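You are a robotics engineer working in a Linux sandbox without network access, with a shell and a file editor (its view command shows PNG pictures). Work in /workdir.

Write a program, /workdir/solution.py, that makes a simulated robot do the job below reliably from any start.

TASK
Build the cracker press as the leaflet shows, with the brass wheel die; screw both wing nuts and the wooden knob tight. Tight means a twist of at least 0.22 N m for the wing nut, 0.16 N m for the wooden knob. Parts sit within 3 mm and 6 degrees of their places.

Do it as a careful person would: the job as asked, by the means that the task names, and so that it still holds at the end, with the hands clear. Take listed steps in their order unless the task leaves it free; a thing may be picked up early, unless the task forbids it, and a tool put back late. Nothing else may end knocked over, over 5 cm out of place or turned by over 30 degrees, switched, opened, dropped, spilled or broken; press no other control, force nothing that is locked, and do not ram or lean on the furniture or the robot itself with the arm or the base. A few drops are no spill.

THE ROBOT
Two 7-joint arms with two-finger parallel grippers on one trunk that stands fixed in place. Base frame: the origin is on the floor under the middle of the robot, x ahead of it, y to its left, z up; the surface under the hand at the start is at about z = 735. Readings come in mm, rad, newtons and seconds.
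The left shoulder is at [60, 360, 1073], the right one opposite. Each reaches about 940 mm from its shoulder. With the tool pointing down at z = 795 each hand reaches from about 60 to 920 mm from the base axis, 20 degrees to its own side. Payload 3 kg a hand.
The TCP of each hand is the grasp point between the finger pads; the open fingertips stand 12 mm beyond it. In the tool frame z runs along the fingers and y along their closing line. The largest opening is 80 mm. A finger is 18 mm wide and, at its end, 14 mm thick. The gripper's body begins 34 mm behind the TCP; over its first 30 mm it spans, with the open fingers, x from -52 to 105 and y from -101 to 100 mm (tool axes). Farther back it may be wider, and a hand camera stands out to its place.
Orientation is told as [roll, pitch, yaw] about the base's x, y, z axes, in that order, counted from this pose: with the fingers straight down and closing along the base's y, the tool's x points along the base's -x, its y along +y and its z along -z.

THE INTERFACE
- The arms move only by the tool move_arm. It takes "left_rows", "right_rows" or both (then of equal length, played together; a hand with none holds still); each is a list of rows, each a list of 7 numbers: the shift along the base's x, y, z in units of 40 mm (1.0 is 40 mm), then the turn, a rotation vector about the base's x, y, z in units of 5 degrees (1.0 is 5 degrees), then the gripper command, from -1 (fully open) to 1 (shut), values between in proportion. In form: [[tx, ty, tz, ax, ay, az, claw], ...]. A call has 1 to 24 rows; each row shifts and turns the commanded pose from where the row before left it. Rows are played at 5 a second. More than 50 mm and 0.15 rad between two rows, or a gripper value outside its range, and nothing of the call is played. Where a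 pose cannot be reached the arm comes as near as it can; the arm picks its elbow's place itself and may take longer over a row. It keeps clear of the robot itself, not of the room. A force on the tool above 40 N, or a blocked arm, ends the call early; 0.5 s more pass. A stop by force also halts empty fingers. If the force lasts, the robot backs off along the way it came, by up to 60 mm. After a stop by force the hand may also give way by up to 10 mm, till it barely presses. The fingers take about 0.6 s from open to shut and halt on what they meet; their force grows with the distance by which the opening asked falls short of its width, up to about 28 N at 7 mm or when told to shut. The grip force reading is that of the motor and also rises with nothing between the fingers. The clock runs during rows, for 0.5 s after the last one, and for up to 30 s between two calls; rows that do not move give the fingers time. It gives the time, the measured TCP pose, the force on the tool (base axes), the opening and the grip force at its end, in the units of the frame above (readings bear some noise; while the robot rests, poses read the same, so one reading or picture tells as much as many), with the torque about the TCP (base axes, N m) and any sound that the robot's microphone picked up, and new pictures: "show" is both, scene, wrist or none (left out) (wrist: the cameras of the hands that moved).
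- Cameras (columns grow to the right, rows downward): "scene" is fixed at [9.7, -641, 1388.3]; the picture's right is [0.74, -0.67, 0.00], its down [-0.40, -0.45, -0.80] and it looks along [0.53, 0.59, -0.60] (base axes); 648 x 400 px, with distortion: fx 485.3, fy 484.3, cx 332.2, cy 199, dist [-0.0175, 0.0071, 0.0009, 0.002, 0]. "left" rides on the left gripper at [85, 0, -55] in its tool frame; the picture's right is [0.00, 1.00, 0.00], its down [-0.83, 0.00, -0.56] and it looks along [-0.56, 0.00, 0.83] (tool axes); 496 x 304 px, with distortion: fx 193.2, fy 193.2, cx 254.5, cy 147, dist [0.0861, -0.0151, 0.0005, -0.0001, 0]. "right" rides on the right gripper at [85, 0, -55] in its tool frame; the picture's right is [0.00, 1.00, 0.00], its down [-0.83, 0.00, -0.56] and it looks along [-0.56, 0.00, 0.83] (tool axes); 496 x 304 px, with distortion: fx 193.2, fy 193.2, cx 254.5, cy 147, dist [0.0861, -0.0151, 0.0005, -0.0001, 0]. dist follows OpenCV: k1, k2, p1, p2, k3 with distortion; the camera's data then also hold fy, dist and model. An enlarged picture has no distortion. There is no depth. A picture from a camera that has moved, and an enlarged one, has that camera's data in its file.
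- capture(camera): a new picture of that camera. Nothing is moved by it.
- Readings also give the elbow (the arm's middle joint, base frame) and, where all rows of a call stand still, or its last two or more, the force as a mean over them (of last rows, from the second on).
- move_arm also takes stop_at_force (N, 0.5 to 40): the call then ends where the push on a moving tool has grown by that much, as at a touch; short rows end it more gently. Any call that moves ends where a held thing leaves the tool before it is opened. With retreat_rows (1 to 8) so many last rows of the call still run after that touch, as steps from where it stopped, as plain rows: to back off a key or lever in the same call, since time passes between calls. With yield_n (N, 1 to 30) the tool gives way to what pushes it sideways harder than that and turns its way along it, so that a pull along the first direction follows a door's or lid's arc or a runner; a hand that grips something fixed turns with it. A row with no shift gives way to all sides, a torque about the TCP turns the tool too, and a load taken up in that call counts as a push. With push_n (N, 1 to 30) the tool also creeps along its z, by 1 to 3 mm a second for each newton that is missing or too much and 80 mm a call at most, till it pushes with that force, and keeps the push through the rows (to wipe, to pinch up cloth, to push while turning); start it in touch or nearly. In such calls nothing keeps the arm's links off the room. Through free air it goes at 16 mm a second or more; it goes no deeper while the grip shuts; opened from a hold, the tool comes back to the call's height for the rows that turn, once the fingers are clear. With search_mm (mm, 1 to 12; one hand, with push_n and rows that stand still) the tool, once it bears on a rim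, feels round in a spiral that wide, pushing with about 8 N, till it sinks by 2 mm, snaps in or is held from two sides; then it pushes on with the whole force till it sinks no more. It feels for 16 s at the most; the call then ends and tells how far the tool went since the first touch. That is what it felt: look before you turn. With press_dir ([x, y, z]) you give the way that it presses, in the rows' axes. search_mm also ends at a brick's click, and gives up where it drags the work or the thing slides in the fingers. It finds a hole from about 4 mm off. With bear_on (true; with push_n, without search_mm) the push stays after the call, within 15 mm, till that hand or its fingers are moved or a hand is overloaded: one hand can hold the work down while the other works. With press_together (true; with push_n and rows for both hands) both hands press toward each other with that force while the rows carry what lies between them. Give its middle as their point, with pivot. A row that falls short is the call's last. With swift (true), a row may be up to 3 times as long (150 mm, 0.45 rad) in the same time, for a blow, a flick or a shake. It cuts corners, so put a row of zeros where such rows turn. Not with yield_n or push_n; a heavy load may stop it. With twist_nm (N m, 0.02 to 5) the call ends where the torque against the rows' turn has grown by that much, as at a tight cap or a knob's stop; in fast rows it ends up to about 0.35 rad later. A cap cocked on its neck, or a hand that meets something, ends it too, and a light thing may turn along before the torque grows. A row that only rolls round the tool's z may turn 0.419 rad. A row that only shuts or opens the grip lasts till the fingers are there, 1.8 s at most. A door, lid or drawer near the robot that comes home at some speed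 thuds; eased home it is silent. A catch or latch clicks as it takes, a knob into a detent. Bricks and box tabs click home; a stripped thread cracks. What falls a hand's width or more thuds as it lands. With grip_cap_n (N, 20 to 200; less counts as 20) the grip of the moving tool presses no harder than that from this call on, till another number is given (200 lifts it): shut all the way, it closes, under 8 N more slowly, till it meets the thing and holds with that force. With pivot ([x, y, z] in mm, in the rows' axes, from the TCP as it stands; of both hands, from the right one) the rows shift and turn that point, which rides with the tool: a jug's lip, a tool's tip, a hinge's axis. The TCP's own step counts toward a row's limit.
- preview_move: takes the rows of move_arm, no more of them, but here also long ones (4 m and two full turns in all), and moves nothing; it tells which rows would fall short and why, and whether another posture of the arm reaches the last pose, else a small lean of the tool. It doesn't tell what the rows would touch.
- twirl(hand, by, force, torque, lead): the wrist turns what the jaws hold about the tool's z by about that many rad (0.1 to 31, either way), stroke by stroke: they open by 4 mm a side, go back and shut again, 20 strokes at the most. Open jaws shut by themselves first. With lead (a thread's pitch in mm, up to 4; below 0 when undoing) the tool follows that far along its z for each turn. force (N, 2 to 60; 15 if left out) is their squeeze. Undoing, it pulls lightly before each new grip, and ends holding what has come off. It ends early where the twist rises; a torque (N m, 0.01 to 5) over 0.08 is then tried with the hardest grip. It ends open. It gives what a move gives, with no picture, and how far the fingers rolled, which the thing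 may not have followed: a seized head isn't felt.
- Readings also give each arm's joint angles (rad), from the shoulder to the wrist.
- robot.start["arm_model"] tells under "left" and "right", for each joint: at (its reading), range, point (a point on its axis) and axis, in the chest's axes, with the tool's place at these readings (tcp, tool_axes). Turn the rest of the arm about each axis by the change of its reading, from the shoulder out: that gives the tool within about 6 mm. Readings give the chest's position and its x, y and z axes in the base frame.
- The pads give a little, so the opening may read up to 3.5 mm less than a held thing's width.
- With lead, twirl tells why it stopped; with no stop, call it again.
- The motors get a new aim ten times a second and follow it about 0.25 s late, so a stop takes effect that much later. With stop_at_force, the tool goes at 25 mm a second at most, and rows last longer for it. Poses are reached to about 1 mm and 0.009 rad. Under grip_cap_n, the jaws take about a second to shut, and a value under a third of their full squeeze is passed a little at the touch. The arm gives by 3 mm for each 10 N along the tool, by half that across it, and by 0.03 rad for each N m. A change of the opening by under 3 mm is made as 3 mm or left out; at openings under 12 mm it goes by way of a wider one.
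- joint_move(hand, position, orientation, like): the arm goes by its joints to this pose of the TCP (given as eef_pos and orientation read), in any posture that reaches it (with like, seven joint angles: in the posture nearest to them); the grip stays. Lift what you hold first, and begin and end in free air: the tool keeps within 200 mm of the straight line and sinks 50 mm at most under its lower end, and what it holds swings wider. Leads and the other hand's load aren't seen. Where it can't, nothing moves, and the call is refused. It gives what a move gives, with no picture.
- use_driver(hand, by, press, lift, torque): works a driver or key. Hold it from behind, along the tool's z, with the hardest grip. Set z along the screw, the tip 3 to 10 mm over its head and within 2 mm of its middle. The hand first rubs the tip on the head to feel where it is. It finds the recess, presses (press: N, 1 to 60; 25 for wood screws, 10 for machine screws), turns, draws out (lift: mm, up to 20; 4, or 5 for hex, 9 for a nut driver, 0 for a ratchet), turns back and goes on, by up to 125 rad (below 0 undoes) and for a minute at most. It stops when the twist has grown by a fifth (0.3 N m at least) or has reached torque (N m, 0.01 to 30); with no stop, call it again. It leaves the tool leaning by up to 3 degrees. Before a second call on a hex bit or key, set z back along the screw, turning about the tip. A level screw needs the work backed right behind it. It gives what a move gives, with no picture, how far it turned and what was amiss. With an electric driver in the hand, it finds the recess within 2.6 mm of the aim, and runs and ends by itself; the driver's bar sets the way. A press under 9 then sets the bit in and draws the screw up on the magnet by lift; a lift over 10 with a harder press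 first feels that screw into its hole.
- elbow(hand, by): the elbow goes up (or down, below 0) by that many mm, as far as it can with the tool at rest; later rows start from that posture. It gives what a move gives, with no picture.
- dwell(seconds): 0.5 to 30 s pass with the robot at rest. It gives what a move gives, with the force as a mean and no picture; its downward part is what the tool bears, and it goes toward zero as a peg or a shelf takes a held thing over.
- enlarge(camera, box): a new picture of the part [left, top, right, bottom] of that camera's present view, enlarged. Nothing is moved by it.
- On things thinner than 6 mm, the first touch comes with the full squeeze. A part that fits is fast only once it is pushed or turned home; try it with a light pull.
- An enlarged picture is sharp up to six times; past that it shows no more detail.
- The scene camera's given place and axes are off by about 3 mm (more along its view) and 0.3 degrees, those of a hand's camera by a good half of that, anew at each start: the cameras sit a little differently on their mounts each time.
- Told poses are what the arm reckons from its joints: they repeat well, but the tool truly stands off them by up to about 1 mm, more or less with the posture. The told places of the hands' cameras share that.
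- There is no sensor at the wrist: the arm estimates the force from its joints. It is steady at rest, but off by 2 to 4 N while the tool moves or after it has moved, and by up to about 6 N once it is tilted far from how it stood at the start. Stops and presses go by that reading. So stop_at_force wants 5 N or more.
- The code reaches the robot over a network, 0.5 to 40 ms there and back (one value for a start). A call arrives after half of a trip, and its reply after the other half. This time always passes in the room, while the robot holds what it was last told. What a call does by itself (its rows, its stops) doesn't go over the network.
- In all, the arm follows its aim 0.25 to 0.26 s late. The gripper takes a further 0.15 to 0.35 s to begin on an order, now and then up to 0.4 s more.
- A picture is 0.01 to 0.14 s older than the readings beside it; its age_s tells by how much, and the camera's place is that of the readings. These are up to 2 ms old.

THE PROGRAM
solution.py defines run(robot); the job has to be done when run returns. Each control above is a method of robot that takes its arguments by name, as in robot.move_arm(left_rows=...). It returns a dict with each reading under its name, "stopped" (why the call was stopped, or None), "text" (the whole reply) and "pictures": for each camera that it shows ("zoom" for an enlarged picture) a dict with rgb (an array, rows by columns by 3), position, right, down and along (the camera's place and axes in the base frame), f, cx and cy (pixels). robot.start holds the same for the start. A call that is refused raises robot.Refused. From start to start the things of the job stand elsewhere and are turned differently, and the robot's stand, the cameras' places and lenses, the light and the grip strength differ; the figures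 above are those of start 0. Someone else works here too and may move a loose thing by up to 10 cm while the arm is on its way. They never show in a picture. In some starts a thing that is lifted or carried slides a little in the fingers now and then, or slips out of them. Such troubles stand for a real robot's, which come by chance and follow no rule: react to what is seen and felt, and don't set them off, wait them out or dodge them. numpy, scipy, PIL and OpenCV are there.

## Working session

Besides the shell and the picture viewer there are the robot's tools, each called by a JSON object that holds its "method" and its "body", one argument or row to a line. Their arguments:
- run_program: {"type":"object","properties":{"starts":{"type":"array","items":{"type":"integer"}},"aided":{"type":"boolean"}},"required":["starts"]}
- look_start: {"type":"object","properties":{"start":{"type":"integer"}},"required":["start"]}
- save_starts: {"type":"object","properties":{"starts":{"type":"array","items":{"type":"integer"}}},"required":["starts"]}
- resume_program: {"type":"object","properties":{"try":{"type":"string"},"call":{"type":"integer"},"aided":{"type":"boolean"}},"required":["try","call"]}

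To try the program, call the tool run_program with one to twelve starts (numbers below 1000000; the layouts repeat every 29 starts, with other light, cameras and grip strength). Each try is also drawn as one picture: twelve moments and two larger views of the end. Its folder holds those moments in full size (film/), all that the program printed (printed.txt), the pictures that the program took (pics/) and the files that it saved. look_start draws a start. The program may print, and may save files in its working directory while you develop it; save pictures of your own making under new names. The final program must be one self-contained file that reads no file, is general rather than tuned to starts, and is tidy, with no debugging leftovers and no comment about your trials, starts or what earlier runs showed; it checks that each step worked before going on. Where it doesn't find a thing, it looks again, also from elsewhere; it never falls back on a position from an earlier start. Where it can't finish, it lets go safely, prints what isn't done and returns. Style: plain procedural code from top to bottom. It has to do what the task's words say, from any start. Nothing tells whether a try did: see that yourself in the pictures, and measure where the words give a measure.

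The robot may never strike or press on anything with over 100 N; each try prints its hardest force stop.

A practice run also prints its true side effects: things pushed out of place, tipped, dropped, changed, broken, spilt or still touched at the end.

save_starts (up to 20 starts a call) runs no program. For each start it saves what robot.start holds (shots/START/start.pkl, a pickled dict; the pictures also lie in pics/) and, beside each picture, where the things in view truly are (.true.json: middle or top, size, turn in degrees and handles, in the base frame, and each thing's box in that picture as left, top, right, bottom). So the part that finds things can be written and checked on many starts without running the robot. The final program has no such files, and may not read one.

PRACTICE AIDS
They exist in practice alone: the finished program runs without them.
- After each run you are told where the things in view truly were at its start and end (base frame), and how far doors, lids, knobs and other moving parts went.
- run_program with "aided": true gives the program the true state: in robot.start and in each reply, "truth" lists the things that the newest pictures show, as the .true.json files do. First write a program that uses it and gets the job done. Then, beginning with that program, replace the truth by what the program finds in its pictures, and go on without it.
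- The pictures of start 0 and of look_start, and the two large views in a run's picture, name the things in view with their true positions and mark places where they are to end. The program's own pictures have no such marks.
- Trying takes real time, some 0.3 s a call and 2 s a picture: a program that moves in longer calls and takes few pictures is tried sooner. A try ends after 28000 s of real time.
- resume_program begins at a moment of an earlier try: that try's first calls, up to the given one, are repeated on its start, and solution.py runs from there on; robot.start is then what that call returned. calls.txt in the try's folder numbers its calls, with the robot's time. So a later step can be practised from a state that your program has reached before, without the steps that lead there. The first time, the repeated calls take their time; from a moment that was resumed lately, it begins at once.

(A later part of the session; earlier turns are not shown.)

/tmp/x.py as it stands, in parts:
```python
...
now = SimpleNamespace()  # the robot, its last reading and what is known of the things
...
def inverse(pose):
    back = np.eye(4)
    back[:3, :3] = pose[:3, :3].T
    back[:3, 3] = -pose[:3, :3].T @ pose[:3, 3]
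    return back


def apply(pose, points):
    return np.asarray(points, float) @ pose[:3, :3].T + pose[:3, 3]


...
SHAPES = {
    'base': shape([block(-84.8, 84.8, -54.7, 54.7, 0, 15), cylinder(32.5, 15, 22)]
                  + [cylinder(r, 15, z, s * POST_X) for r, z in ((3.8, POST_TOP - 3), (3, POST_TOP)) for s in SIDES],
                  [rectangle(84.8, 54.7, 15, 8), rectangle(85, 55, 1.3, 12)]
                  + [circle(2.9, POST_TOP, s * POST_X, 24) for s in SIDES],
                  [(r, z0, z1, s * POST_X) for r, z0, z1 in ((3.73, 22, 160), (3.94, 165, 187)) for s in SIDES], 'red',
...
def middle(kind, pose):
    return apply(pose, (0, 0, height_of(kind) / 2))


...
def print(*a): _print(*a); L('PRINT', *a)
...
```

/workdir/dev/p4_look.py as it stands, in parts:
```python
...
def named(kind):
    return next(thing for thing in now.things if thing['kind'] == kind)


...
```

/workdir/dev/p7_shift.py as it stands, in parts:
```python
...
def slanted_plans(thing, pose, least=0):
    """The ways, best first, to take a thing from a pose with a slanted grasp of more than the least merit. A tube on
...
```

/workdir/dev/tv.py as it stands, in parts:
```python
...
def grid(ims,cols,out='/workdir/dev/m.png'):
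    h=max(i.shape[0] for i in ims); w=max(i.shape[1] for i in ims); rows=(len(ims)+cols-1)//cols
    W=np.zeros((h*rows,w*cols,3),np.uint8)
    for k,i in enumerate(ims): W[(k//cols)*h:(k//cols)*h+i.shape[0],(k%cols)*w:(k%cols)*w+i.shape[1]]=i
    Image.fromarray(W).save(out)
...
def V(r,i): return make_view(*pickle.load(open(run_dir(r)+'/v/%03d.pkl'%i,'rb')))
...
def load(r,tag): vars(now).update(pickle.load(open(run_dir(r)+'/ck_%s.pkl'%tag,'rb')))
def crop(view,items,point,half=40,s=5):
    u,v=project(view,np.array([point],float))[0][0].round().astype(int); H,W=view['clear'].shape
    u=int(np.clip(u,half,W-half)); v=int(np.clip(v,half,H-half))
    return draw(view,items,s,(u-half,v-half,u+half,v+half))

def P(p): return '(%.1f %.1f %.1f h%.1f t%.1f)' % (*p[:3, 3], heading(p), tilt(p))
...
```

View /workdir/runs/042_start26/film.png

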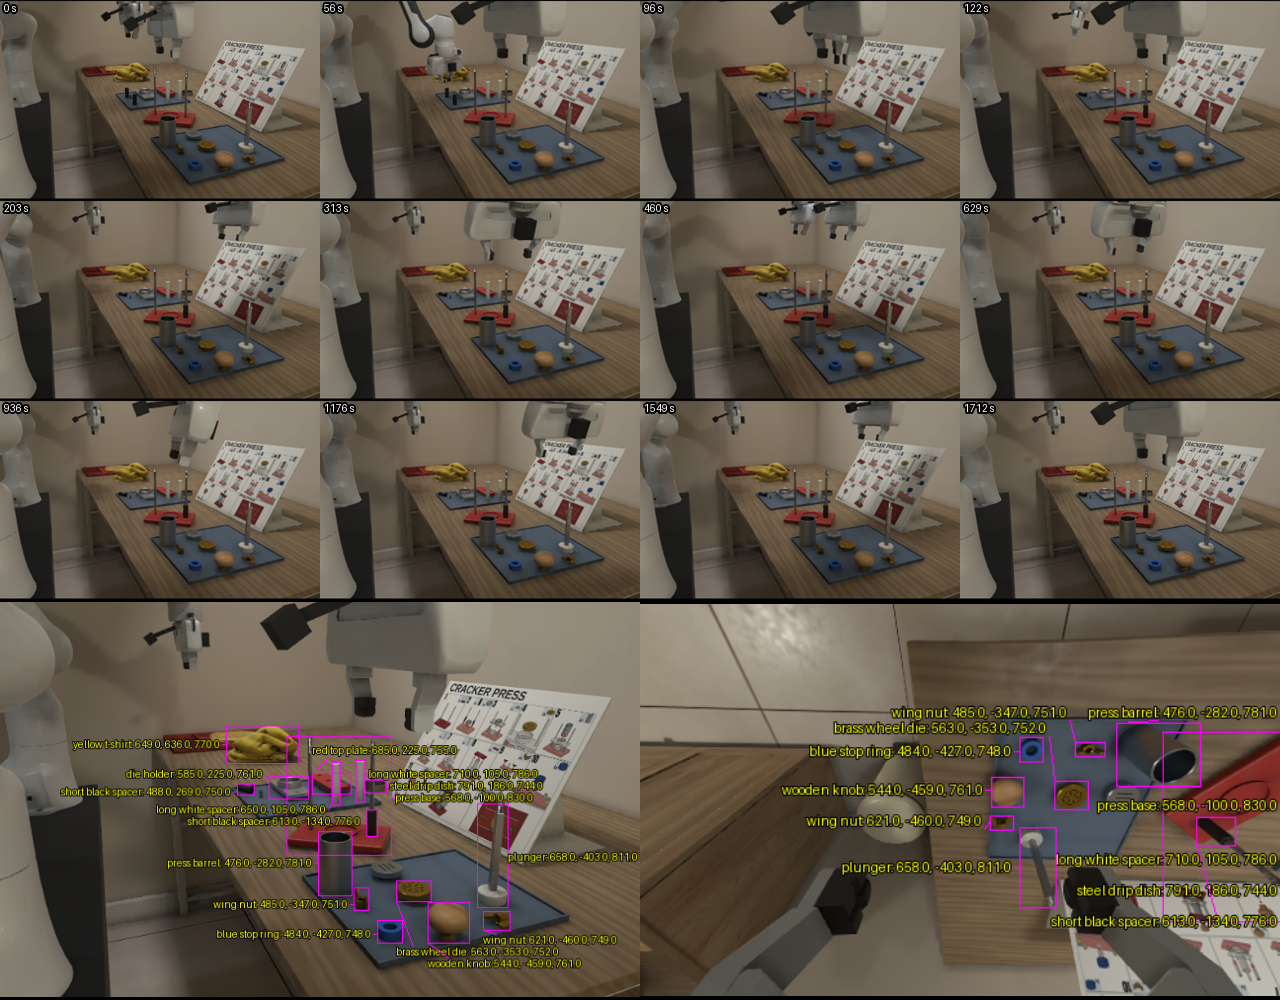

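```bash
cd /workdir/dev && cat tv.py && cat p1_shapes.py
```

```text
import pickle,glob,json,time,sys
from PIL import Image
for _f in sorted(glob.glob('/workdir/dev/p[1-9]_*.py')): exec(compile(open(_f).read(),_f,'exec'))
now.unreached={h:[] for h in HANDS}
def tool(pos,ori):
    T=shift(*pos); T[:3,:3]=Rotation.from_euler('xyz',ori).as_matrix(); return T@DOWN
def campose(p):
    T=shift(*p['position']); T[:3,:3]=Rotation.from_matrix(np.array([p['right'],p['down'],p['along']]).T).as_matrix(); return T
NOM=shift(85,0,-55); NOM[:3,:3]=Rotation.from_matrix(np.array([[0,1,0],[-.8265,0,-.563],[-.563,0,.8265]]).T).as_matrix()
def draw(view,items,s=2,crop=None):
    im=cv2.resize(np.clip(view['rgb']*130,0,255).astype(np.uint8),None,fx=s,fy=s,interpolation=cv2.INTER_CUBIC)
    for model,pose,*o in items:
        e=seen_outline(model,pose,view,o[0] if o else [])
        for u,v in project(view,apply(pose,e[:,:3]))[0]: cv2.circle(im,(int(round((u+.5)*s-.5)),int(round((v+.5)*s-.5))),1 if s>1 else 0,(0,255,0),-1)
    if crop: im=im[crop[1]*s:crop[3]*s,crop[0]*s:crop[2]*s]
    return im
def grid(ims,cols,out='/workdir/dev/m.png'):
    h=max(i.shape[0] for i in ims); w=max(i.shape[1] for i in ims); rows=(len(ims)+cols-1)//cols
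    W=np.zeros((h*rows,w*cols,3),np.uint8)
    for k,i in enumerate(ims): W[(k//cols)*h:(k//cols)*h+i.shape[0],(k%cols)*w:(k%cols)*w+i.shape[1]]=i
    Image.fromarray(W).save(out)
def logs(): 
    for d in sorted(glob.glob('/workdir/runs/010_*')+glob.glob('/workdir/runs/009_*')):
        log,tr=pickle.load(open(d+'/log.pkl','rb')); yield int(d.split('start')[1]),log,tr

NAMES={'press base':'base','steel drip dish':'dish','short black spacer':'black spacer','long white spacer':'white spacer','die holder':'holder','red top plate':'top plate','brass wheel die':'die','steel ribbon die':'spare die','press barrel':'barrel','plunger':'plunger','blue stop ring':'ring','wing nut':'nut','wooden knob':'knob','press parts tray':'left tray','press fittings tray':'right tray'}
def views_of(log):
    mount={};wood={}
    for h in HANDS:
        e=[e for e in log if e['hand']==h and e['tag']=='wide0'][0]; wood[h]=np.median(e['pic']['rgb'],(0,1))
        e=[e for e in log if e['hand']==h and e['tag']=='fingers'][0]
        P,sc=fit(finger_shape(e['w']),np.eye(4),[make_view(e['pic'],NOM,[],wood[h])],[3,3,3,0,0,0],4); mount[h]=inverse(P)@NOM
    out=[]
    for e in log:
        if e['tag'].startswith('wide'):
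            T=tool(e['pos'],e['ori']); out.append(make_view(e['pic'],T@mount[e['hand']],placed(fingers(e['w']),T),wood[e['hand']]))
    return out
def true_pose(t):
    return shift(t['centre'][0],t['centre'][1],t['centre'][2]-t['size'][2]/2)@turn('z',t['yaw'])
np.set_printoptions(precision=2,suppress=True,linewidth=200)
def run_dir(r): return glob.glob('/workdir/runs/%s*'%r)[0]
def V(r,i): return make_view(*pickle.load(open(run_dir(r)+'/v/%03d.pkl'%i,'rb')))
def F(r): return pickle.load(open(run_dir(r)+'/fits.pkl','rb'))
def show(r,specs,cols=2,s=2,out='/workdir/dev/m.png'):
    """specs: list of (view id, [fit numbers])"""
    f=F(r); grid([draw(V(r,i),[(SHAPES[f[k]['kind']],f[k]['out'],f[k]['others']) for k in ks],s) for i,ks in specs],cols,out)
def load(r,tag): vars(now).update(pickle.load(open(run_dir(r)+'/ck_%s.pkl'%tag,'rb')))
def crop(view,items,point,half=40,s=5):
    u,v=project(view,np.array([point],float))[0][0].round().astype(int); H,W=view['clear'].shape
    u=int(np.clip(u,half,W-half)); v=int(np.clip(v,half,H-half))
    return draw(view,items,s,(u-half,v-half,u+half,v+half))

def P(p): return '(%.1f %.1f %.1f h%.1f t%.1f)' % (*p[:3, 3], heading(p), tilt(p))
def T(p): return '(%.1f %.1f %.1f y%.1f t%.1f)' % (*p[:3, 3], yaw_of(p), 180 - tilt(p))
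"""Builds the cracker press in the order of its leaflet. Lengths are in mm; poses are 4 x 4 matrices."""
from contextlib import suppress
from itertools import chain, product
from types import SimpleNamespace

import cv2
import numpy as np
from scipy.spatial import cKDTree
from scipy.spatial.distance import cdist
from scipy.spatial.transform import Rotation

cv2.setNumThreads(1)

TABLE = 735.0
POST_X, POST_TOP = 56.0, 191.0
HANDS = ('left', 'right')

now = SimpleNamespace()  # the robot, its last reading and what is known of the things


# ---------------------------------------------------------------- poses

def shift(x=0.0, y=0.0, z=0.0):
    pose = np.eye(4)
    pose[:3, 3] = x, y, z
    return pose


def turn(axis, degrees):
    c, s = np.cos(np.radians(degrees)), np.sin(np.radians(degrees))
    i, j = {'x': (1, 2), 'y': (2, 0), 'z': (0, 1)}[axis]
    pose = np.eye(4)
    pose[i, i], pose[i, j], pose[j, i], pose[j, j] = c, -s, s, c
    return pose


def turns_of(period):
    return [turn('z', yaw) for yaw in range(0, 360, period or 5)]


def inverse(pose):
    back = np.eye(4)
    back[:3, :3] = pose[:3, :3].T
    back[:3, 3] = -pose[:3, :3].T @ pose[:3, 3]
    return back


def apply(pose, points):
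    return np.asarray(points, float) @ pose[:3, :3].T + pose[:3, 3]


def unit(vectors):
    return vectors / np.maximum(np.linalg.norm(vectors, axis=-1, keepdims=True), 1e-9)


def wrap(degrees, period=360.0):
    return (degrees + period / 2) % period - period / 2


def heading(pose):
    return np.degrees(np.arctan2(pose[1, 0], pose[0, 0]))


def tilt(pose):
    return np.degrees(np.arccos(np.clip(pose[2, 2], -1, 1)))


def apart(a, b):
    """The level distance between two poses."""
    return np.linalg.norm(a[:2, 3] - b[:2, 3])


def upright(pose, pivot=(0, 0, 0)):
    """A pose without its tilt, turned about a point of its own."""
    return shift(*apply(pose, pivot)) @ turn('z', heading(pose)) @ shift(*-np.array(pivot, float))


def unrolled(pose):
    """The pose of a thing on its side, turned about its axis until its x is level."""
    return pose @ turn('z', -np.degrees(np.arctan2(pose[2, 0], pose[2, 1])))


def at_height(pose, z):
    return shift(z=z - pose[2, 3]) @ pose


def neighbours(pose, by):
    return [pose @ shift(x, y) for x, y in ((by, 0), (-by, 0), (0, by), (0, -by))]


def best_of(results):
    """The result, a pose with its score, that scores highest."""
    return max(results, key=lambda result: result[1])


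DOWN = turn('y', 180)


# ---------------------------------------------------------------- shapes of the things

def block(x0, x1, y0, y1, z0, z1, frame=np.eye(4)):
    middle = shift((x0 + x1) / 2, (y0 + y1) / 2, (z0 + z1) / 2)
    return False, frame @ middle, np.abs([x1 - x0, y1 - y0, z1 - z0]) / 2


def cylinder(r, z0, z1, x=0.0, y=0.0, frame=np.eye(4)):
    return True, frame @ shift(x, y, (z0 + z1) / 2), np.array([r, r, (z1 - z0) / 2])


def line(a, b, spacing=2.0):
    """Points along an edge, each followed by the edge's direction."""
    a, b = np.array(a, float), np.array(b, float)
    n = max(2, int(np.linalg.norm(b - a) / spacing))
    points = a + (np.arange(n)[:, None] + 0.5) / n * (b - a)
    return np.hstack([points, np.tile(unit(b - a), (n, 1))])


def polyline(corners, spacing=2.0):
    return np.vstack([line(a, b, spacing) for a, b in zip(corners, corners[1:])])


def rectangle(x, y, z, spacing=4.0):
    return polyline([(x, y, z), (-x, y, z), (-x, -y, z), (x, -y, z), (x, y, z)], spacing)


def circle(r, z, x=0.0, n=48):
    a = np.arange(n) * 2 * np.pi / n
    return np.column_stack([x + r * np.cos(a), r * np.sin(a), np.full(n, z), -np.sin(a), np.cos(a), np.zeros(n)])


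def skin(solid, spacing):
    """Points all over the surface of a solid."""
    is_round, frame, half = solid
    x, y, z = (np.linspace(-h, h, 2 + int(2 * h / spacing)) for h in half)
    if is_round:
        rings = [(half[0], h) for h in z] + [(r, h) for r in x[(x > 0) & (x < half[0])] for h in z[[0, -1]]]
        points = np.vstack([circle(r, h, n=max(8, int(2 * np.pi * r / spacing)))[:, :3] for r, h in rings])
    else:
        points = np.stack(np.meshgrid(x, y, z), -1).reshape(-1, 3)
        points = points[(np.abs(points) > half - 1e-6).any(1)]
    return apply(frame, points)


def shape(solids, edges, tubes, colour, face, period=0, spacing=5.0, yaws=None):
    """A thing's model. Solids hide and obstruct; edges and the flanks of tubes (r, z0, z1, x) are matched in
    pictures; face holds points of the thing's colour; period is its symmetry about z (0: round), and yaws the range
    of headings in which it is sought."""
    return dict(solids=solids, edges=np.vstack(edges), tubes=tubes, colour=colour, face=np.vstack(face)[:, :3],
                period=period, yaws=yaws or (0, period), skin=np.vstack([skin(s, spacing) for s in solids]))


def face_of(model, pose):
    """Points that show a model's colour; those of a round thing on its side lie along its axis."""
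    is_round, _, half = model['solids'][0]
    if is_round and 45 < tilt(pose) < 135 and model is not SHAPES['nut']:
        return apply(pose, line((0, 0, 1), (0, 0, 2 * half[2] - 1), half[2] / 6)[:, :3])
    return apply(pose, model['face'] * (1, 1, tilt(pose) < 135))


def tube(r, bore, height, colour):
    core = [line((0, 0, 0), (0, 0, height), 3)] if colour == 'black' else []
    return shape([cylinder(r, 0, height)], [circle(r - 0.25, height), circle(bore, height, n=32), circle(r, 0)],
                 [(r, 0, height, 0)], colour, [circle((r + bore) / 2, height, n=16)] + core)


def disc(colour):
    return shape([cylinder(24, 0, 10)], [circle(23.6, 10, n=64), circle(24, 0.4, n=32)], (), colour,
                 [circle(20, 10, n=16)])


def tray(fittings):
    rims = [block(-125, 125, 136 * s, 140 * s, 0, 10.5) for s in (-1, 1)]
    rims += [block(121 * s, 125 * s, -140, 140, 0, 10.5) for s in (-1, 1)]
    return shape(rims + fittings, [rectangle(125, 140, 12, 10), rectangle(125, 140, 0, 10)], (), 'slate',
                 [rectangle(110, 125, 6, 20)], 360, 6, (-135, -45))


def wing(side):
    outline = [(8.5, 2.8), (15.2, 6.2), (18.8, 14), (17, 21), (11, 21), (7.3, 12)]
    flanks = [polyline([(side * x, y, z) for x, z in outline], 2) for y in (-2, 2)]
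    return np.vstack(flanks + [line((side * x, -2, z), (side * x, 2, z), 1) for x, z in outline[2:5]])


SIDES = (-1, 1)
SHEET = turn('y', 26.8)
SHAPES = {
    'base': shape([block(-84.8, 84.8, -54.7, 54.7, 0, 15), cylinder(32.5, 15, 22)]
                  + [cylinder(r, 15, z, s * POST_X) for r, z in ((3.8, POST_TOP - 3), (3, POST_TOP)) for s in SIDES],
                  [rectangle(84.8, 54.7, 15, 8), rectangle(85, 55, 1.3, 12)]
                  + [circle(2.9, POST_TOP, s * POST_X, 24) for s in SIDES],
                  [(r, z0, z1, s * POST_X) for r, z0, z1 in ((3.73, 22, 160), (3.94, 165, 187)) for s in SIDES], 'red',
                  [rectangle(77, 47, 15, 12), rectangle(40, 38, 15, 12)], 180),
    'dish': shape([cylinder(27.3, 0, 18), cylinder(28.5, 12, 18)],
                  [circle(28.5, 18, n=64), circle(27, 18, n=32), circle(27.3, 0, n=32)], (), 'steel',
                  [circle(20, 18, n=12), circle(8, 18, n=4)]),
    'black spacer': tube(8.95, 5.15, 46, 'black'),
    'white spacer': tube(8.95, 5.15, 90, 'white'),
    'holder': shape([block(-70, 70, -28.6, 28.6, 0, 8), cylinder(28.7, 8, 25)],
                    [rectangle(70, 28.6, 8), rectangle(70, 28.6, 0, 8), circle(28.7, 25), circle(25.9, 25)]
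                    + [circle(4.8, 8, s * POST_X, 20) for s in SIDES], (), 'steel',
                    [line((42 * s, -22, 8), (42 * s, 22, 8), 6) for s in SIDES], 180),
    'die': disc('brass'),
    'spare die': disc('steel'),
    'barrel': tube(24, 21, 80, 'steel'),
    'plunger': shape([cylinder(20, 0, 14), block(-4.75, 4.75, -4.75, 4.75, 14, 128), cylinder(3.8, 128, 140)],
                     [circle(19.7, 14), circle(20, 0, n=24), rectangle(4.75, 4.75, 128, 1.5), circle(3.6, 139, n=16)]
                     + [line((4.75 * a, 4.75 * b, 14), (4.75 * a, 4.75 * b, 128), 6) for a in SIDES for b in SIDES],
                     [(3.7, 128, 139, 0)], 'white', [circle(14, 14, n=16)], 90),
    'top plate': shape([block(-70, 70, -26, 26, 0, 12)],
                       [rectangle(70, 26, 12), rectangle(70, 26, 0, 6), rectangle(5.5, 5.5, 12, 2)]
                       + [circle(5, 12, s * POST_X, 16) for s in SIDES], (), 'red',
                       [rectangle(64, 19, 12, 10)], 180),
    'nut': shape([cylinder(8.3, 0, 12)] + [block(8 * s, 17 * s, -2, 2, 7, 21) for s in SIDES],
                 [circle(8.3, 12, n=32), circle(4.6, 12, n=16), circle(8.3, 0, n=32), wing(-1), wing(1)],
                 [(8.3, 0, 12, 0)], 'brass',
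                 [line((10 * s, 0, 8), (15 * s, 0, 18), 3) for s in SIDES] + [circle(6.5, 9, n=6)], 180, 3),
    'ring': tube(15, 7.8, 14, 'blue'),
    'knob': shape([cylinder(11, 0, 18), cylinder(21, 19, 38)], [circle(11, 0, n=24)], [(11, 0, 16, 0)], 'beech',
                  [circle(16, 39, n=12), circle(6, 41, n=4)]),
    'left tray': tray([block(x - 4, x + 4, y - 20, y + 20, 6, 14) for x in (-75, 5) for y in (-20, 80)]
                      + [cylinder(3.5, 6, 24, x, y) for x, y in ((-85, -95), (-20, -95), (85, 45), (85, 105))]),
    'right tray': tray([cylinder(16, 6, 12, x, -20) for x in (-78, 0)]),
    'leaflet': shape([block(0, 1, -210, 210, 0, 297, SHEET)],
                     [polyline(apply(SHEET, [(0, 210, 297), (0, 210, 0), (0, -210, 0), (0, -210, 297)]), 8)], (),
                     'white', [apply(SHEET, line((0, -200, 4), (0, 200, 4), 10)[:, :3])], 360, 12, (-45, 45)),
}
KNOB_HEAD = np.array([(21, 19), (24, 24), (24, 32), (20, 38), (10, 41)])


def fingers(opening):
    """The solids of both fingers in the tool's frame."""
    solids = []
    for s in SIDES:
        face = shift(y=s * opening / 2)
        solids += [block(-9, 9, 0, 14 * s, -5, 12.5, face), block(-10.5, 10.5, 10 * s, 24 * s, -34, -22, face),
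                   block(-10, 10, -3.5, 3.5, -21, 0, face @ shift(0, 11.5 * s, -4) @ turn('x', 27 * s))]
    return solids


def finger_shape(opening):
    ridges = [((8.2, 2, 9.9), (8.2, 13, 9.9)), ((-9.3, 0.4, -2.9), (-9.3, 0.4, 1.6)),
              ((8.7, 14.4, -2.4), (8.7, 14.4, 8.6)), ((8.7, 9.6, -2.4), (8.7, 9.6, 8.6)),
              ((8.7, 15.5, -5.4), (9.7, 21.5, -15.4)), ((7.7, 9.8, -4.4), (-8.3, 9.8, -4.4))]
    edges = [line(*[(x, s * (opening / 2 + y), z) for x, y, z in ends], 0.7) for ends in ridges for s in SIDES]
    return dict(solids=[], edges=np.vstack(edges), tubes=())


def placed(solids, pose):
    return [(is_round, pose @ frame, half) for is_round, frame, half in solids]


def solids_of(things):
    return [solid for thing in things for solid in placed(SHAPES[thing['kind']]['solids'], thing['pose'])]


def points_of(things):
    return np.vstack([np.zeros((0, 3))] + [apply(thing['pose'], SHAPES[thing['kind']]['skin']) for thing in things])


def height_of(kind):
    return SHAPES[kind]['skin'][:, 2].max()


def middle(kind, pose):
    return apply(pose, (0, 0, height_of(kind) / 2))


def resting(kind, lean, floor):
    """The pose of a thing that is tipped by lean about its x, with its middle over the origin, on a floor."""
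    pose = turn('x', lean) @ shift(z=-height_of(kind) / 2)
    return shift(z=floor - apply(pose, SHAPES[kind]['skin'])[:, 2].min()) @ pose
```

```bash
cd /workdir/dev && cat p2_vision.py; cat mc2.py mc3.py
```

```text
# ---------------------------------------------------------------- pictures

WOOD = np.array([1.32, 1.08, 0.82])
# Each colour's range of warmth, of yellowness and of brightness, with the table's wood at 0.47, 0.07 and 1.1.
COLOURS = {'red': ((0.35, 9), (-9, -0.3), (0, 9)), 'brass': ((0.3, 9), (0.32, 9), (0, 9)),
           'beech': ((0.6, 0.95), (0.03, 0.22), (0.5, 9)), 'blue': ((-9, -0.45), (-9, 9), (0, 9)),
           'slate': ((-0.3, -0.03), (-0.13, 0.1), (0, 9)), 'black': ((-0.1, 0.4), (-0.1, 0.1), (0, 0.55)),
           'white': ((0.0, 0.28), (-0.1, 0.1), (0.85, 9)), 'steel': ((0.02, 0.25), (-0.1, 0.1), (0, 9))}
CELL = 2.5
# What other things may rest on: half its length, half its width, and the height of its top when it is in its place.
FLOORS = {'left tray': (125, 140, 6), 'right tray': (125, 140, 6), 'base': (85, 55, 18), 'holder': (70, 29, 72),
          'top plate': (70, 26, 174)}
ON_SUPPORTS = ('die', 'spare die', 'holder', 'top plate')
# By how much a thing is tipped when it lies on its side.
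LYING = {'nut': 90, 'ring': 90, 'black spacer': 90, 'white spacer': 90, 'barrel': 90, 'die': 90, 'dish': 90,
         'plunger': 97, 'knob': 62}


def make_view(picture, camera, screen, wood):
    """A picture without distortion or colour cast (wood is the table's colour in it), with its gradients, its camera
    and a mask of the pixels that none of the solids in screen covers."""
    rows, columns = picture['rgb'].shape[:2]
    lens = np.array([[picture['f'], 0, picture['cx']], [0, picture.get('fy', picture['f']), picture['cy']], [0, 0, 1]])
    bend = np.array(picture.get('dist', np.zeros(5)), float)
    source = cv2.initUndistortRectifyMap(lens, bend, None, lens, (columns, rows), cv2.CV_32FC2)[0]
    rgb = cv2.GaussianBlur(pick(picture['rgb'].astype(np.float32), source), (0, 0), 0.9) * np.float32(WOOD / wood)
    clear = ((source > 2) & (source < (columns - 3, rows - 3))).all(2).astype(np.uint8)
    view = dict(rgb=rgb, clear=clear, matrix=lens @ inverse(camera)[:3], eye=camera[:3, 3], f=lens[0, 0],
                dx=cv2.Sobel(rgb, -1, 1, 0) / 8, dy=cv2.Sobel(rgb, -1, 0, 1) / 8)
    return masked(view, screen, 1)


def masked(view, solids, margin):
    """A view without the pixels that show some solids."""
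    clear = view['clear'].copy()
    for is_round, frame, half in solids:
        pixels, depth = project(view, skin((is_round, frame, half + margin), 8))
        if (depth > 5).any():
            cv2.fillConvexPoly(clear, cv2.convexHull(pixels[depth > 5].round().astype(np.int32)), 0)
    return dict(view, clear=clear)


def project(view, points):
    """The pixels of points, and their depths."""
    q = points @ view['matrix'][:, :3].T + view['matrix'][:, 3]
    return q[..., :2] / np.maximum(q[..., 2:], 1e-3), q[..., 2]


def pick(image, pixels):
    pixels = pixels.astype(np.float32)
    return cv2.remap(image, pixels[..., 0], pixels[..., 1], cv2.INTER_LINEAR, borderMode=cv2.BORDER_REPLICATE)


def ramp(x, low, high):
    return np.clip((x - low) / (high - low), 0, 1)


def likeness(rgb, colour):
    """How well pixels match a named colour, from 0 to 1."""
    r, g, b = (np.log(rgb[..., i] + 0.04) for i in range(3))
    match = 1.0
    for value, (low, high), soft in zip((r - b, 2 * g - r - b, rgb.mean(-1)), COLOURS[colour], (0.12, 0.15, 0.3)):
        match = match * ramp(value, low - soft, low) * ramp(value, high + soft, high)
    return match


def hidden(points, eye, solids, slack):
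    """Which points lie behind or in one of the solids, each grown by slack."""
    behind = np.zeros(len(points), bool)
    for is_round, frame, half in solids:
        half = half + slack
        start = (points - frame[:3, 3]) @ frame[:3, :3]
        ray = (eye - points) @ frame[:3, :3] + 1e-9
        low, high = (-half - start) / ray, (half - start) / ray
        enter, leave = np.minimum(low, high), np.maximum(low, high)
        if is_round:
            a, b = (ray[:, :2] ** 2).sum(1), (ray[:, :2] * start[:, :2]).sum(1)
            root = np.sqrt(np.maximum(b * b - a * ((start[:, :2] ** 2).sum(1) - half[0] ** 2), 0))
            enter[:, :2], leave[:, :2] = ((-b - root) / a)[:, None], ((-b + root) / a)[:, None]
        behind |= np.maximum(enter.max(1), 0) < np.minimum(leave.min(1), 1)
    return behind


def in_sight(view, points, others):
    pixels, depth = project(view, points)
    rows, columns = view['clear'].shape
    u, v = np.clip(pixels.round(), 0, (columns - 1, rows - 1)).astype(int).T
    seen = (depth > 20) & (view['clear'][v, u] > 0)
    seen[seen] = ~hidden(points[seen], view['eye'], others, 1.0)
    return seen


def outline(model, eye):
    """The edge points of a model that an eye can see, with their directions, all in the model's frame."""
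    edges = [model['edges']]
    for r, z0, z1, x in model['tubes']:
        away = np.hypot(eye[0] - x, eye[1])
        if away > 1.5 * r:
            for a in np.arctan2(eye[1], eye[0] - x) + np.arccos(r / away) * np.array(SIDES):
                foot = (x + r * np.cos(a), r * np.sin(a))
                edges.append(line((*foot, z0), (*foot, z1), max(1.2, (z1 - z0) / 24)))
    edges = np.vstack(edges)
    edges = edges[~hidden(edges[:, :3], eye, model['solids'], -0.35)]
    if model is SHAPES['knob']:
        rims = np.array([circle(r, z, n=64) for r, z in KNOB_HEAD])
        sight = unit(rims[1, :, :3] - eye)
        outward = np.cross(sight, rims[1, :, 3:])
        outward *= np.sign((outward * (rims[1, :, :3] - (0, 0, 28))).sum(1, keepdims=True))
        outermost = ((rims[..., :3] - eye) * outward).sum(2).argmax(0)
        edges = np.vstack([edges, rims[outermost, np.arange(64)]])
    return edges


def seen_outline(model, pose, view, others):
    edges = outline(model, apply(inverse(pose), view['eye']))
    return edges[in_sight(view, apply(pose, edges[:, :3]), others)]


def nearest_edges(view, points, directions, reach):
    """For each point the picture's edge across it: its way in the picture, how far off it is (mm), its strength."""
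    pixels, depth = project(view, points)
    along = unit(project(view, points + 0.1 * directions)[0] - pixels)
    across = along[:, ::-1] * (1, -1)
    scale = view['f'] / depth
    span = np.maximum(reach * scale, 1.5)[:, None]
    steps = np.linspace(-1, 1, 2 * int(np.clip(span.max(), 4, 30)) + 1)
    probes = pixels[:, None] + (span * steps)[..., None] * across[:, None]
    dx, dy = (sum(pick(view[key], probes + k * along[:, None]) for k in (-1.5, 0, 1.5)) / 3 for key in ('dx', 'dy'))
    normal, lengthwise = (np.linalg.norm(dx * v[:, :1, None] + dy * v[:, 1:, None], axis=2) for v in (across, along))
    strength = np.maximum(normal - lengthwise, 0)
    inner = strength[:, 1:-1]
    peaks = (inner >= strength[:, :-2]) & (inner > strength[:, 2:])
    merit = peaks * inner / (inner + 0.06) * np.exp(-1.5 * steps[1:-1] ** 2)
    best, rows = merit.argmax(1) + 1, np.arange(len(points))
    before, top, after = (strength[rows, best + k] for k in (-1, 0, 1))
    between = np.clip((after - before) / (2 * np.maximum(2 * top - before - after, 1e-6)), -0.5, 0.5)
    offset = (steps[best] + between * (steps[1] - steps[0])) * span[:, 0] / scale
    slope = across @ view['matrix'][:2, :3] - (across * pixels).sum(1, keepdims=True) * view['matrix'][2, :3]
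    return slope / view['f'], offset, ramp(top, 0.012, 0.06) * (merit.max(1) > 0), 1 / scale


def fit(model, pose, views, freedom, reach, others=(), axes=None, pivot=None):
    """Moves a model until its edges lie on those of the views. Freedom is the expected error of the first pose: three
    shifts (mm) and three turns (degrees) in axes, about pivot. Gives the pose and a score from 0 to 1."""
    axes = np.eye(3) if axes is None else axes[:3, :3]
    pivot = pose[:3, 3] if pivot is None else np.array(pivot, float)
    spread = np.maximum(np.array(freedom, float), 1e-3) * np.repeat([1, np.pi / 180], 3)
    state, first, score = np.zeros(6), pose, 0.0
    for k, span in enumerate(np.r_[np.geomspace(reach, 0.8, 6), 0.8, 0.8]):
        if k % 3 == 0:
            edges = [seen_outline(model, pose, view, list(others)) for view in views]
        if sum(map(len, edges)) < 12:
            return first, 0.0
        rows = []
        for view, seen in zip(views, edges):
            if len(seen):
                points = apply(pose, seen[:, :3])
                slope, offset, strength, grain = nearest_edges(view, points, seen[:, 3:] @ pose[:3, :3].T, span)
                lever = np.cross(points - pivot - axes @ state[:3], slope)
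                rows.append(np.column_stack([slope @ axes, lever @ axes, offset, strength, grain]))
        rows = np.vstack(rows)
        jacobian, (offset, strength, grain) = rows[:, :6], rows[:, 6:].T
        score = np.mean(strength * np.exp(-(offset / np.hypot(0.6, grain)) ** 2))
        noise, step = np.hypot(0.25 * span, 0.6 * grain), np.zeros(6)
        for _ in range(4):
            weight = strength / (1 + ((offset - jacobian @ step) / (1.5 * noise)) ** 2) / noise ** 2 * 30 / len(rows)
            step = np.linalg.solve(jacobian.T * weight @ jacobian + np.diag(spread ** -2),
                                   jacobian.T * weight @ offset - state / spread ** 2)
        state += step
        motion = shift(*pivot + axes @ state[:3])
        motion[:3, :3] = Rotation.from_rotvec(axes @ state[3:]).as_matrix()
        pose = motion @ shift(*-pivot) @ first
    return pose, score


def colour_match(model, pose, views, others=()):
    """How well the places of a model's face have its colour in the views, from 0 to 1; fairly well if all are hidden.
    Steel may mirror any colour."""
    points, found = face_of(model, pose), []
    for view in views:
        seen = points[in_sight(view, points, list(others))]
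        if len(seen):
            found.append(likeness(pick(view['rgb'], project(view, seen)[0][None])[0], model['colour']))
    return max(np.concatenate(found).mean(), 0.4 * (model['colour'] == 'steel')) if found else 0.7


def from_above(views, height, colour, area):
    """The views laid on a level plane and averaged: maps of a colour and of the edges' directions (angle doubled)."""
    x, y = np.meshgrid(np.arange(*area[:2], CELL), np.arange(*area[2:], CELL), indexing='ij')
    cells = np.stack([x, y, np.full_like(x, height)], -1).astype(np.float32)
    maps, total = 0.0, 0.05
    for view in views:
        pixels, depth = project(view, cells)
        pixels = np.clip(pixels, -9, 9999)
        clear = cv2.erode(pick(view['clear'], pixels), np.ones((3, 3), np.uint8)) * (depth > 20)
        weight = clear * np.minimum(view['f'] * CELL / np.maximum(depth, 20), 1.5) ** 3
        rgb = pick(view['rgb'], pixels)
        gx, gy = cv2.Sobel(rgb, -1, 0, 1) / 8, cv2.Sobel(rgb, -1, 1, 0) / 8
        energy = (gx * gx + gy * gy).sum(2) + 0.004
        layers = [likeness(rgb, colour), (gx * gx - gy * gy).sum(2) / energy, (2 * gx * gy).sum(2) / energy]
        maps, total = maps + weight * np.array(layers), total + weight
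    return cells, (maps / total).astype(np.float32)


def stencil(points, values):
    """Values at level places as a square kernel of map cells."""
    cells = np.round(points[:, :2] / CELL).astype(int)
    n = np.abs(cells).max()
    kernel = np.zeros((2 * n + 1, 2 * n + 1), np.float32)
    np.add.at(kernel, tuple((cells + n).T), values / len(points))
    return kernel


def candidates(model, rest, views, area, taken, count):
    """The poses, away from the points taken, where the views look most like the top of a model that rests so."""
    face = face_of(model, rest)
    edges = outline(model, inverse(rest)[:3, :3] @ (0, 0, 2000))
    points, directions = apply(rest, edges[:, :3]), edges[:, 3:] @ rest[:3, :3].T
    height = np.median(face[:, 2])
    off_level = np.abs(points[:, 2] - height) + 99 * (np.abs(directions[:, 2]) > 0.5)
    near = off_level < max(9, np.percentile(off_level, 10) + 1)
    points, normals = points[near], np.arctan2(directions[near, 0], -directions[near, 1])
    cells, (colour, *field) = from_above(views, height, model['colour'], area)
    first, last = model['yaws'] if tilt(rest) < 45 or tilt(rest) > 135 else (0, 360)
    yaws = np.arange(first, last + 1, np.clip(400 / np.abs(points[:, :2]).max(), 2, 30))
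    scores = []
    for yaw in yaws:
        doubled = 2 * (normals + np.radians(yaw))
        edge = sum(cv2.filter2D(layer, -1, stencil(apply(turn('z', yaw), points), part(doubled)))
                   for layer, part in zip(field, (np.cos, np.sin)))
        tint = cv2.filter2D(colour, -1, stencil(apply(turn('z', yaw), face), np.ones(len(face))))
        scores.append(tint * (np.maximum(edge, 0) + (0.02 if model['colour'] in ('steel', 'white') else 0.3)))
    best, found = np.max(scores, 0), []
    if len(taken):
        best[cKDTree(taken[:, :2]).query(cells[..., :2], distance_upper_bound=8)[0] < 8] = 0
    for _ in range(count):
        i, j = np.unravel_index(best.argmax(), best.shape)
        if best[i, j] > 0.02:
            found.append(shift(*cells[i, j, :2]) @ turn('z', yaws[np.argmax([s[i, j] for s in scores])]) @ rest)
        best[np.hypot(*(cells[..., :2] - cells[i, j, :2]).T).T < 0.7 * np.abs(points[:, :2]).max() + 8] = 0
    return found


def freedom_of(kind, pose, slack):
    """How far a resting thing's pose may be off, in its level axes, if its place is known to within slack."""
    if kind == 'top plate' and pose[2, 3] > TABLE + 150:
        return [slack, slack, 0.5, 0, 0, slack]
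    lying = tilt(pose) > 45
    sway = 5 if kind in ('holder', 'top plate') or lying and kind != 'nut' else 0
    return [slack, slack, min(slack, 5), sway, 12 if lying else sway, 2 * slack * (lying or SHAPES[kind]['period'] > 0)]


def floors():
    return [thing for thing in now.things if thing['kind'] in FLOORS and (thing['built'] or 'tray' in thing['kind'])]


def floor_at(points, but=None):
    """The height of what lies under points: a part of the press, a tray's floor or the table."""
    height, points = TABLE, np.asarray(points)
    for thing in floors():
        *half, top = FLOORS[thing['kind']]
        over = (np.abs(apply(inverse(thing['pose']), points)[..., :2]) < half).all(-1)
        over &= (points[..., 2] > TABLE + top - 15) & (thing['kind'] != but)
        height = np.maximum(height, TABLE + top * over)
    return height


def settle(kind, pose, views, slack, others):
    """Fits a resting thing to the views, on the floor if it is near it. Gives its pose, without the roll of a thing
    that lies on its side, and the score of its edges."""
    model = SHAPES[kind]
    freedom = freedom_of(kind, pose, slack)
    pose, score = fit(model, pose, views, freedom, slack, others, turn('z', heading(pose)), middle(kind, pose))
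    points = apply(pose, model['skin'])
    lowest = points[points[:, 2].argmin()]
    drop = lowest[2] - floor_at(lowest, kind)
    if -13 < drop < (-0.5 if kind in ON_SUPPORTS else 5) and score > 0.25:
        pose, freedom[2] = shift(z=-drop) @ pose, 0.3
        pose, score = fit(model, pose, views, freedom, 3, others, turn('z', heading(pose)), middle(kind, pose))
    return unrolled(pose) if 45 < tilt(pose) < 135 and kind in LYING else pose, score


def leans_of(kind):
    """The angles at which a kind of thing may come to rest; a nut may also lie on the tips of its wings."""
    return (0, 90, 125) if kind == 'nut' else (0, LYING[kind]) if kind in LYING else (0,)


def look_alikes(kind, pose, views):
    """The poses of a thing that a fit is apt to mistake for this one. Those of the knob are told apart from nearby."""
    if kind == 'nut':
        edge = unrolled(pose) @ shift(0, -8.3, 12)
        tipped = [edge @ turn('x', lean - tilt(pose)) @ shift(0, 8.3, -12) for lean in leans_of(kind)
                  if 20 < abs(lean - tilt(pose)) < 45]
        return [pose @ turn('z', degrees) for degrees in (-18, 18, -36, 36)] + neighbours(pose, 4) + tipped
    if kind == 'knob' and np.linalg.norm(views[-1]['eye'] - pose[:3, 3]) < 190:
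        head = apply(pose, (0, 0, 29))
        rests = [resting(kind, 0, floor_at(head))]
        rests += [spin @ resting(kind, LYING[kind], floor_at(head)) for spin in turns_of(36)]
        return [shift(*(head - apply(rest, (0, 0, 29)))[:2]) @ rest for rest in rests]
    if tilt(pose) > 80:
        return [pose @ shift(z=z) for z in (-10, 10, -20, 20)]
    return neighbours(pose, 8) if kind in ('base', 'holder', 'top plate') else []


def resettle(kind, pose, views, slack, others):
    """Like settle, but unless the fit is very good it tries the poses that look alike too."""
    best = settle(kind, pose, views, slack, others)
    firsts = look_alikes(kind, pose, views) if best[1] < 0.8 else []
    other = best_of([best] + [settle(kind, first, views, slack, others) for first in firsts])
    return other if other[1] > 1.05 * best[1] else best


def share_seen(kind, pose, views, others):
    """The largest share of a thing that one of the views has in sight."""
    points = SHAPES[kind]['skin']
    return max(in_sight(view, apply(pose, points[::len(points) // 100 + 1]), others).mean() for view in views)


def match(kind, pose, views, slack, others):
    """Like settle, but the score also tells whether the colour is right and enough is seen."""
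    pose, score = settle(kind, pose, views, slack, others)
    if score > 0.1:
        score *= colour_match(SHAPES[kind], pose, views, others) * ramp(share_seen(kind, pose, views, others), 0.1, 0.4)
    return pose, score


def find(kind, rests, views, area, known):
    """The best pose for a kind of thing that is none of the known things, with its score."""
    others = solids_of(known)
    taken = points_of([thing for thing in known if ('tray' in thing['kind']) == ('tray' in kind)])
    taken = taken[taken[:, 2] > apply(rests[0], SHAPES[kind]['skin'])[:, 2].min() + 1]
    views = [masked(view, solids_of([thing for thing in known if thing['kind'] == 'leaflet']), 8) for view in views]
    lists = [candidates(SHAPES[kind], rest, views, area, taken, 12) for rest in rests]
    best = None, 0.0
    for rank in range(12):
        if rank < 4 or best[1] < 0.45:
            found = [match(kind, poses[rank], views, 6, others) for poses in lists if rank < len(poses)]
            best = best_of([best] + found)
    if 0.1 < best[1] < 0.55 and kind != 'nut':
        best = best_of([best] + [match(kind, pose, views, 6, others) for pose in look_alikes(kind, best[0], views)])
    return best
from tv import *
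import sys,copy
def solve(step,t):
    log=[]
    for n in range(7):
        if plan_grasp(t,step,t['pose'])[1]: return True,log
        p=plan_shift(t,step)
        if p:
            t['pose']=p.pose
            pose=plan_put(p.hand,t,inverse(p.grasp),p.width,step)[1]; t['pose']=at_rest(pose); log.append(round(tilt(pose)))
        else:
            c=time.process_time(); p=plan_shove(t,step)
            if not p: return False,log+['none %.0fs'%(time.process_time()-c)]
            t['pose']=shift(*p[2]-6*unit(p[2]))@t['pose']; log.append('shove %s lean%.0f %.0fs'%(p[2][:2].round(),180-tilt(p[1]),time.process_time()-c))
    return False,log
if __name__=='__main__':
  bad=[]
  for n,(s,k,idx,st,mode,log) in enumerate(pickle.load(open(sys.argv[1],'rb'))):
    now.things=copy.deepcopy(st); now.held={}; t=now.things[idx]; c=middle(t['kind'],t['pose']); tl=tilt(t['pose'])
    ok,lg=solve(STEPS[k],t); print(n,s,t['kind'],'t%d'%tl,c.round(),mode,ok,lg,flush=True)
    if not ok: bad.append((s,k,idx,st,mode,lg))
  pickle.dump(bad,open(sys.argv[1].replace('bad','worse'),'wb'))
"""drops along the true carry paths"""
from mc2 import *
import collections
rng=np.random.default_rng(int(sys.argv[1])); N=int(sys.argv[2]); only=sys.argv[3:]
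def scenario():
    f=rng.choice(sorted(glob.glob('stock/*.pkl'))); now.things=pickle.load(open(f,'rb')); now.held={}
    for t in now.things: t.setdefault('lost',False); t.setdefault('misses',0)
    base=named('base')
    if overreach(base['pose'])>0: set_pose(base,shift(*base_stride())@base['pose'])
    while True:
        k=rng.integers(14)
        if not only or STEPS[k].kind.split()[0] in only: break
    for step in STEPS[:k]:
        t=loose_parts(step)[0]; t['pose']=seat_of(step,step.seat); t['built']=True
    step=STEPS[k]; t=loose_parts(step)[0]; kind=t['kind']
    for _ in range(3):
        _,hand,grasp=plan_grasp(t,step,t['pose'])
        if hand: break
        if not solve(step,t)[0]: return scenario()
    if not hand: return scenario()
    t['in hand']=inverse(grasp); now.held={hand:t}
    spin=best_turn(hand,t,step,t['in hand'])[1]; st=[s@t['in hand'] for s in stations(hand,step,spin)]; now.held={}
    path=[t['pose']]+st+[seat_of(step,900)@spin]
    tree=cKDTree(obstacles(t)); low=obstacles(t); low=low[low[:,2]<TABLE+30]; ltree=cKDTree(low[:,:2])
    for _ in range(200):
        u=rng.choice([rng.uniform(0,1),rng.uniform(0.8,1.3),rng.uniform(1,3)]); i=int(u); a=blend(path[i],path[i+1],u-i)
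        flat=kind in('top plate','holder','die')
        c=a[:2,3]+rng.normal(0,12 if flat else 35,2)
        lean=LYING[kind] if kind in LYING and kind not in('die','dish') and rng.random()<(.3 if kind=='ring' else .7) else 0
        yaw=heading(a)+rng.normal(0,8) if flat else rng.uniform(0,360)
        p=shift(*c)@turn('z',yaw)@resting(kind,lean,floor_at((*c,TABLE)))
        pts=apply(p,SHAPES[kind]['skin']); loc=apply(inverse(base['pose']),pts)
        if (np.abs(loc[:,:2])<(86,56)).all(1).any(): continue
        if flat:
            d,j=ltree.query(pts[:,:2],k=6); h=low[j[d<3],2].max(initial=0)
            if h>p[2,3]: p=at_height(p,h+1.5)
            if tree.query(apply(p,SHAPES[kind]['skin']))[0].min()>1.4: t['pose']=p; return f[6:-4],k,step,t,round(u,1)
        elif tree.query(pts)[0].min()>3.6 and len({float(floor_at(q)) for q in pts[::20]})==1: t['pose']=p; return f[6:-4],k,step,t,round(u,1)
    return scenario()
R=collections.defaultdict(list); bad=[]
for n in range(N):
    s,k,step,t,mode=scenario(); st=copy.deepcopy(now.things); idx=[o is t for o in now.things].index(True); lying=tilt(t['pose'])>45; p0=t['pose']
    ok,log=solve(step,t); R[step.kind,lying].append(ok)
    print(n,s,step.kind,P(p0),'rel',(inverse(named('base')['pose'])@p0)[:2,3].round(),'u',mode,ok,log,flush=True)
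    if not ok: bad.append((s,k,idx,st,mode,log)); pickle.dump(bad,open('bad%s.pkl'%sys.argv[1],'wb'))
for k in sorted(R): print(k,'%d/%d'%(sum(R[k]),len(R[k])),end='; ')
```

```bash
cd /workdir/dev && cat > t.py <<'E'
from tv import *
r='042_start26'
load(r,'0'); now.held={}
t=[t for t in now.things if t['kind']=='black spacer' and not t['built']][0]
print(P(t['pose']), middle(t['kind'],t['pose']))
tr=named('left tray'); print(P(tr['pose']), P(inverse(tr['pose'])@t['pose']), apply(inverse(tr['pose']),middle(t['kind'],t['pose'])))
ims=[crop(V(r,i),[(SHAPES['black spacer'],t['pose']),(SHAPES['left tray'],tr['pose'])],middle(t['kind'],t['pose']),40,8) for i in (15,16,17,30,31,32)]
grid(ims,3)
print(len(slanted_plans(t,t['pose'])), len(slanted_plans(t,t['pose'],-5)))
E
python3 t.py
```

```text
(497.8 248.2 752.3 h-156.2 t93.7) [488.54 269.23 750.81]
(603.4 188.5 734.9 h-89.9 t0.0) (-59.9 -105.6 17.4 h-66.3 t93.7) [ -80.86 -114.82   15.95]
0 43
```

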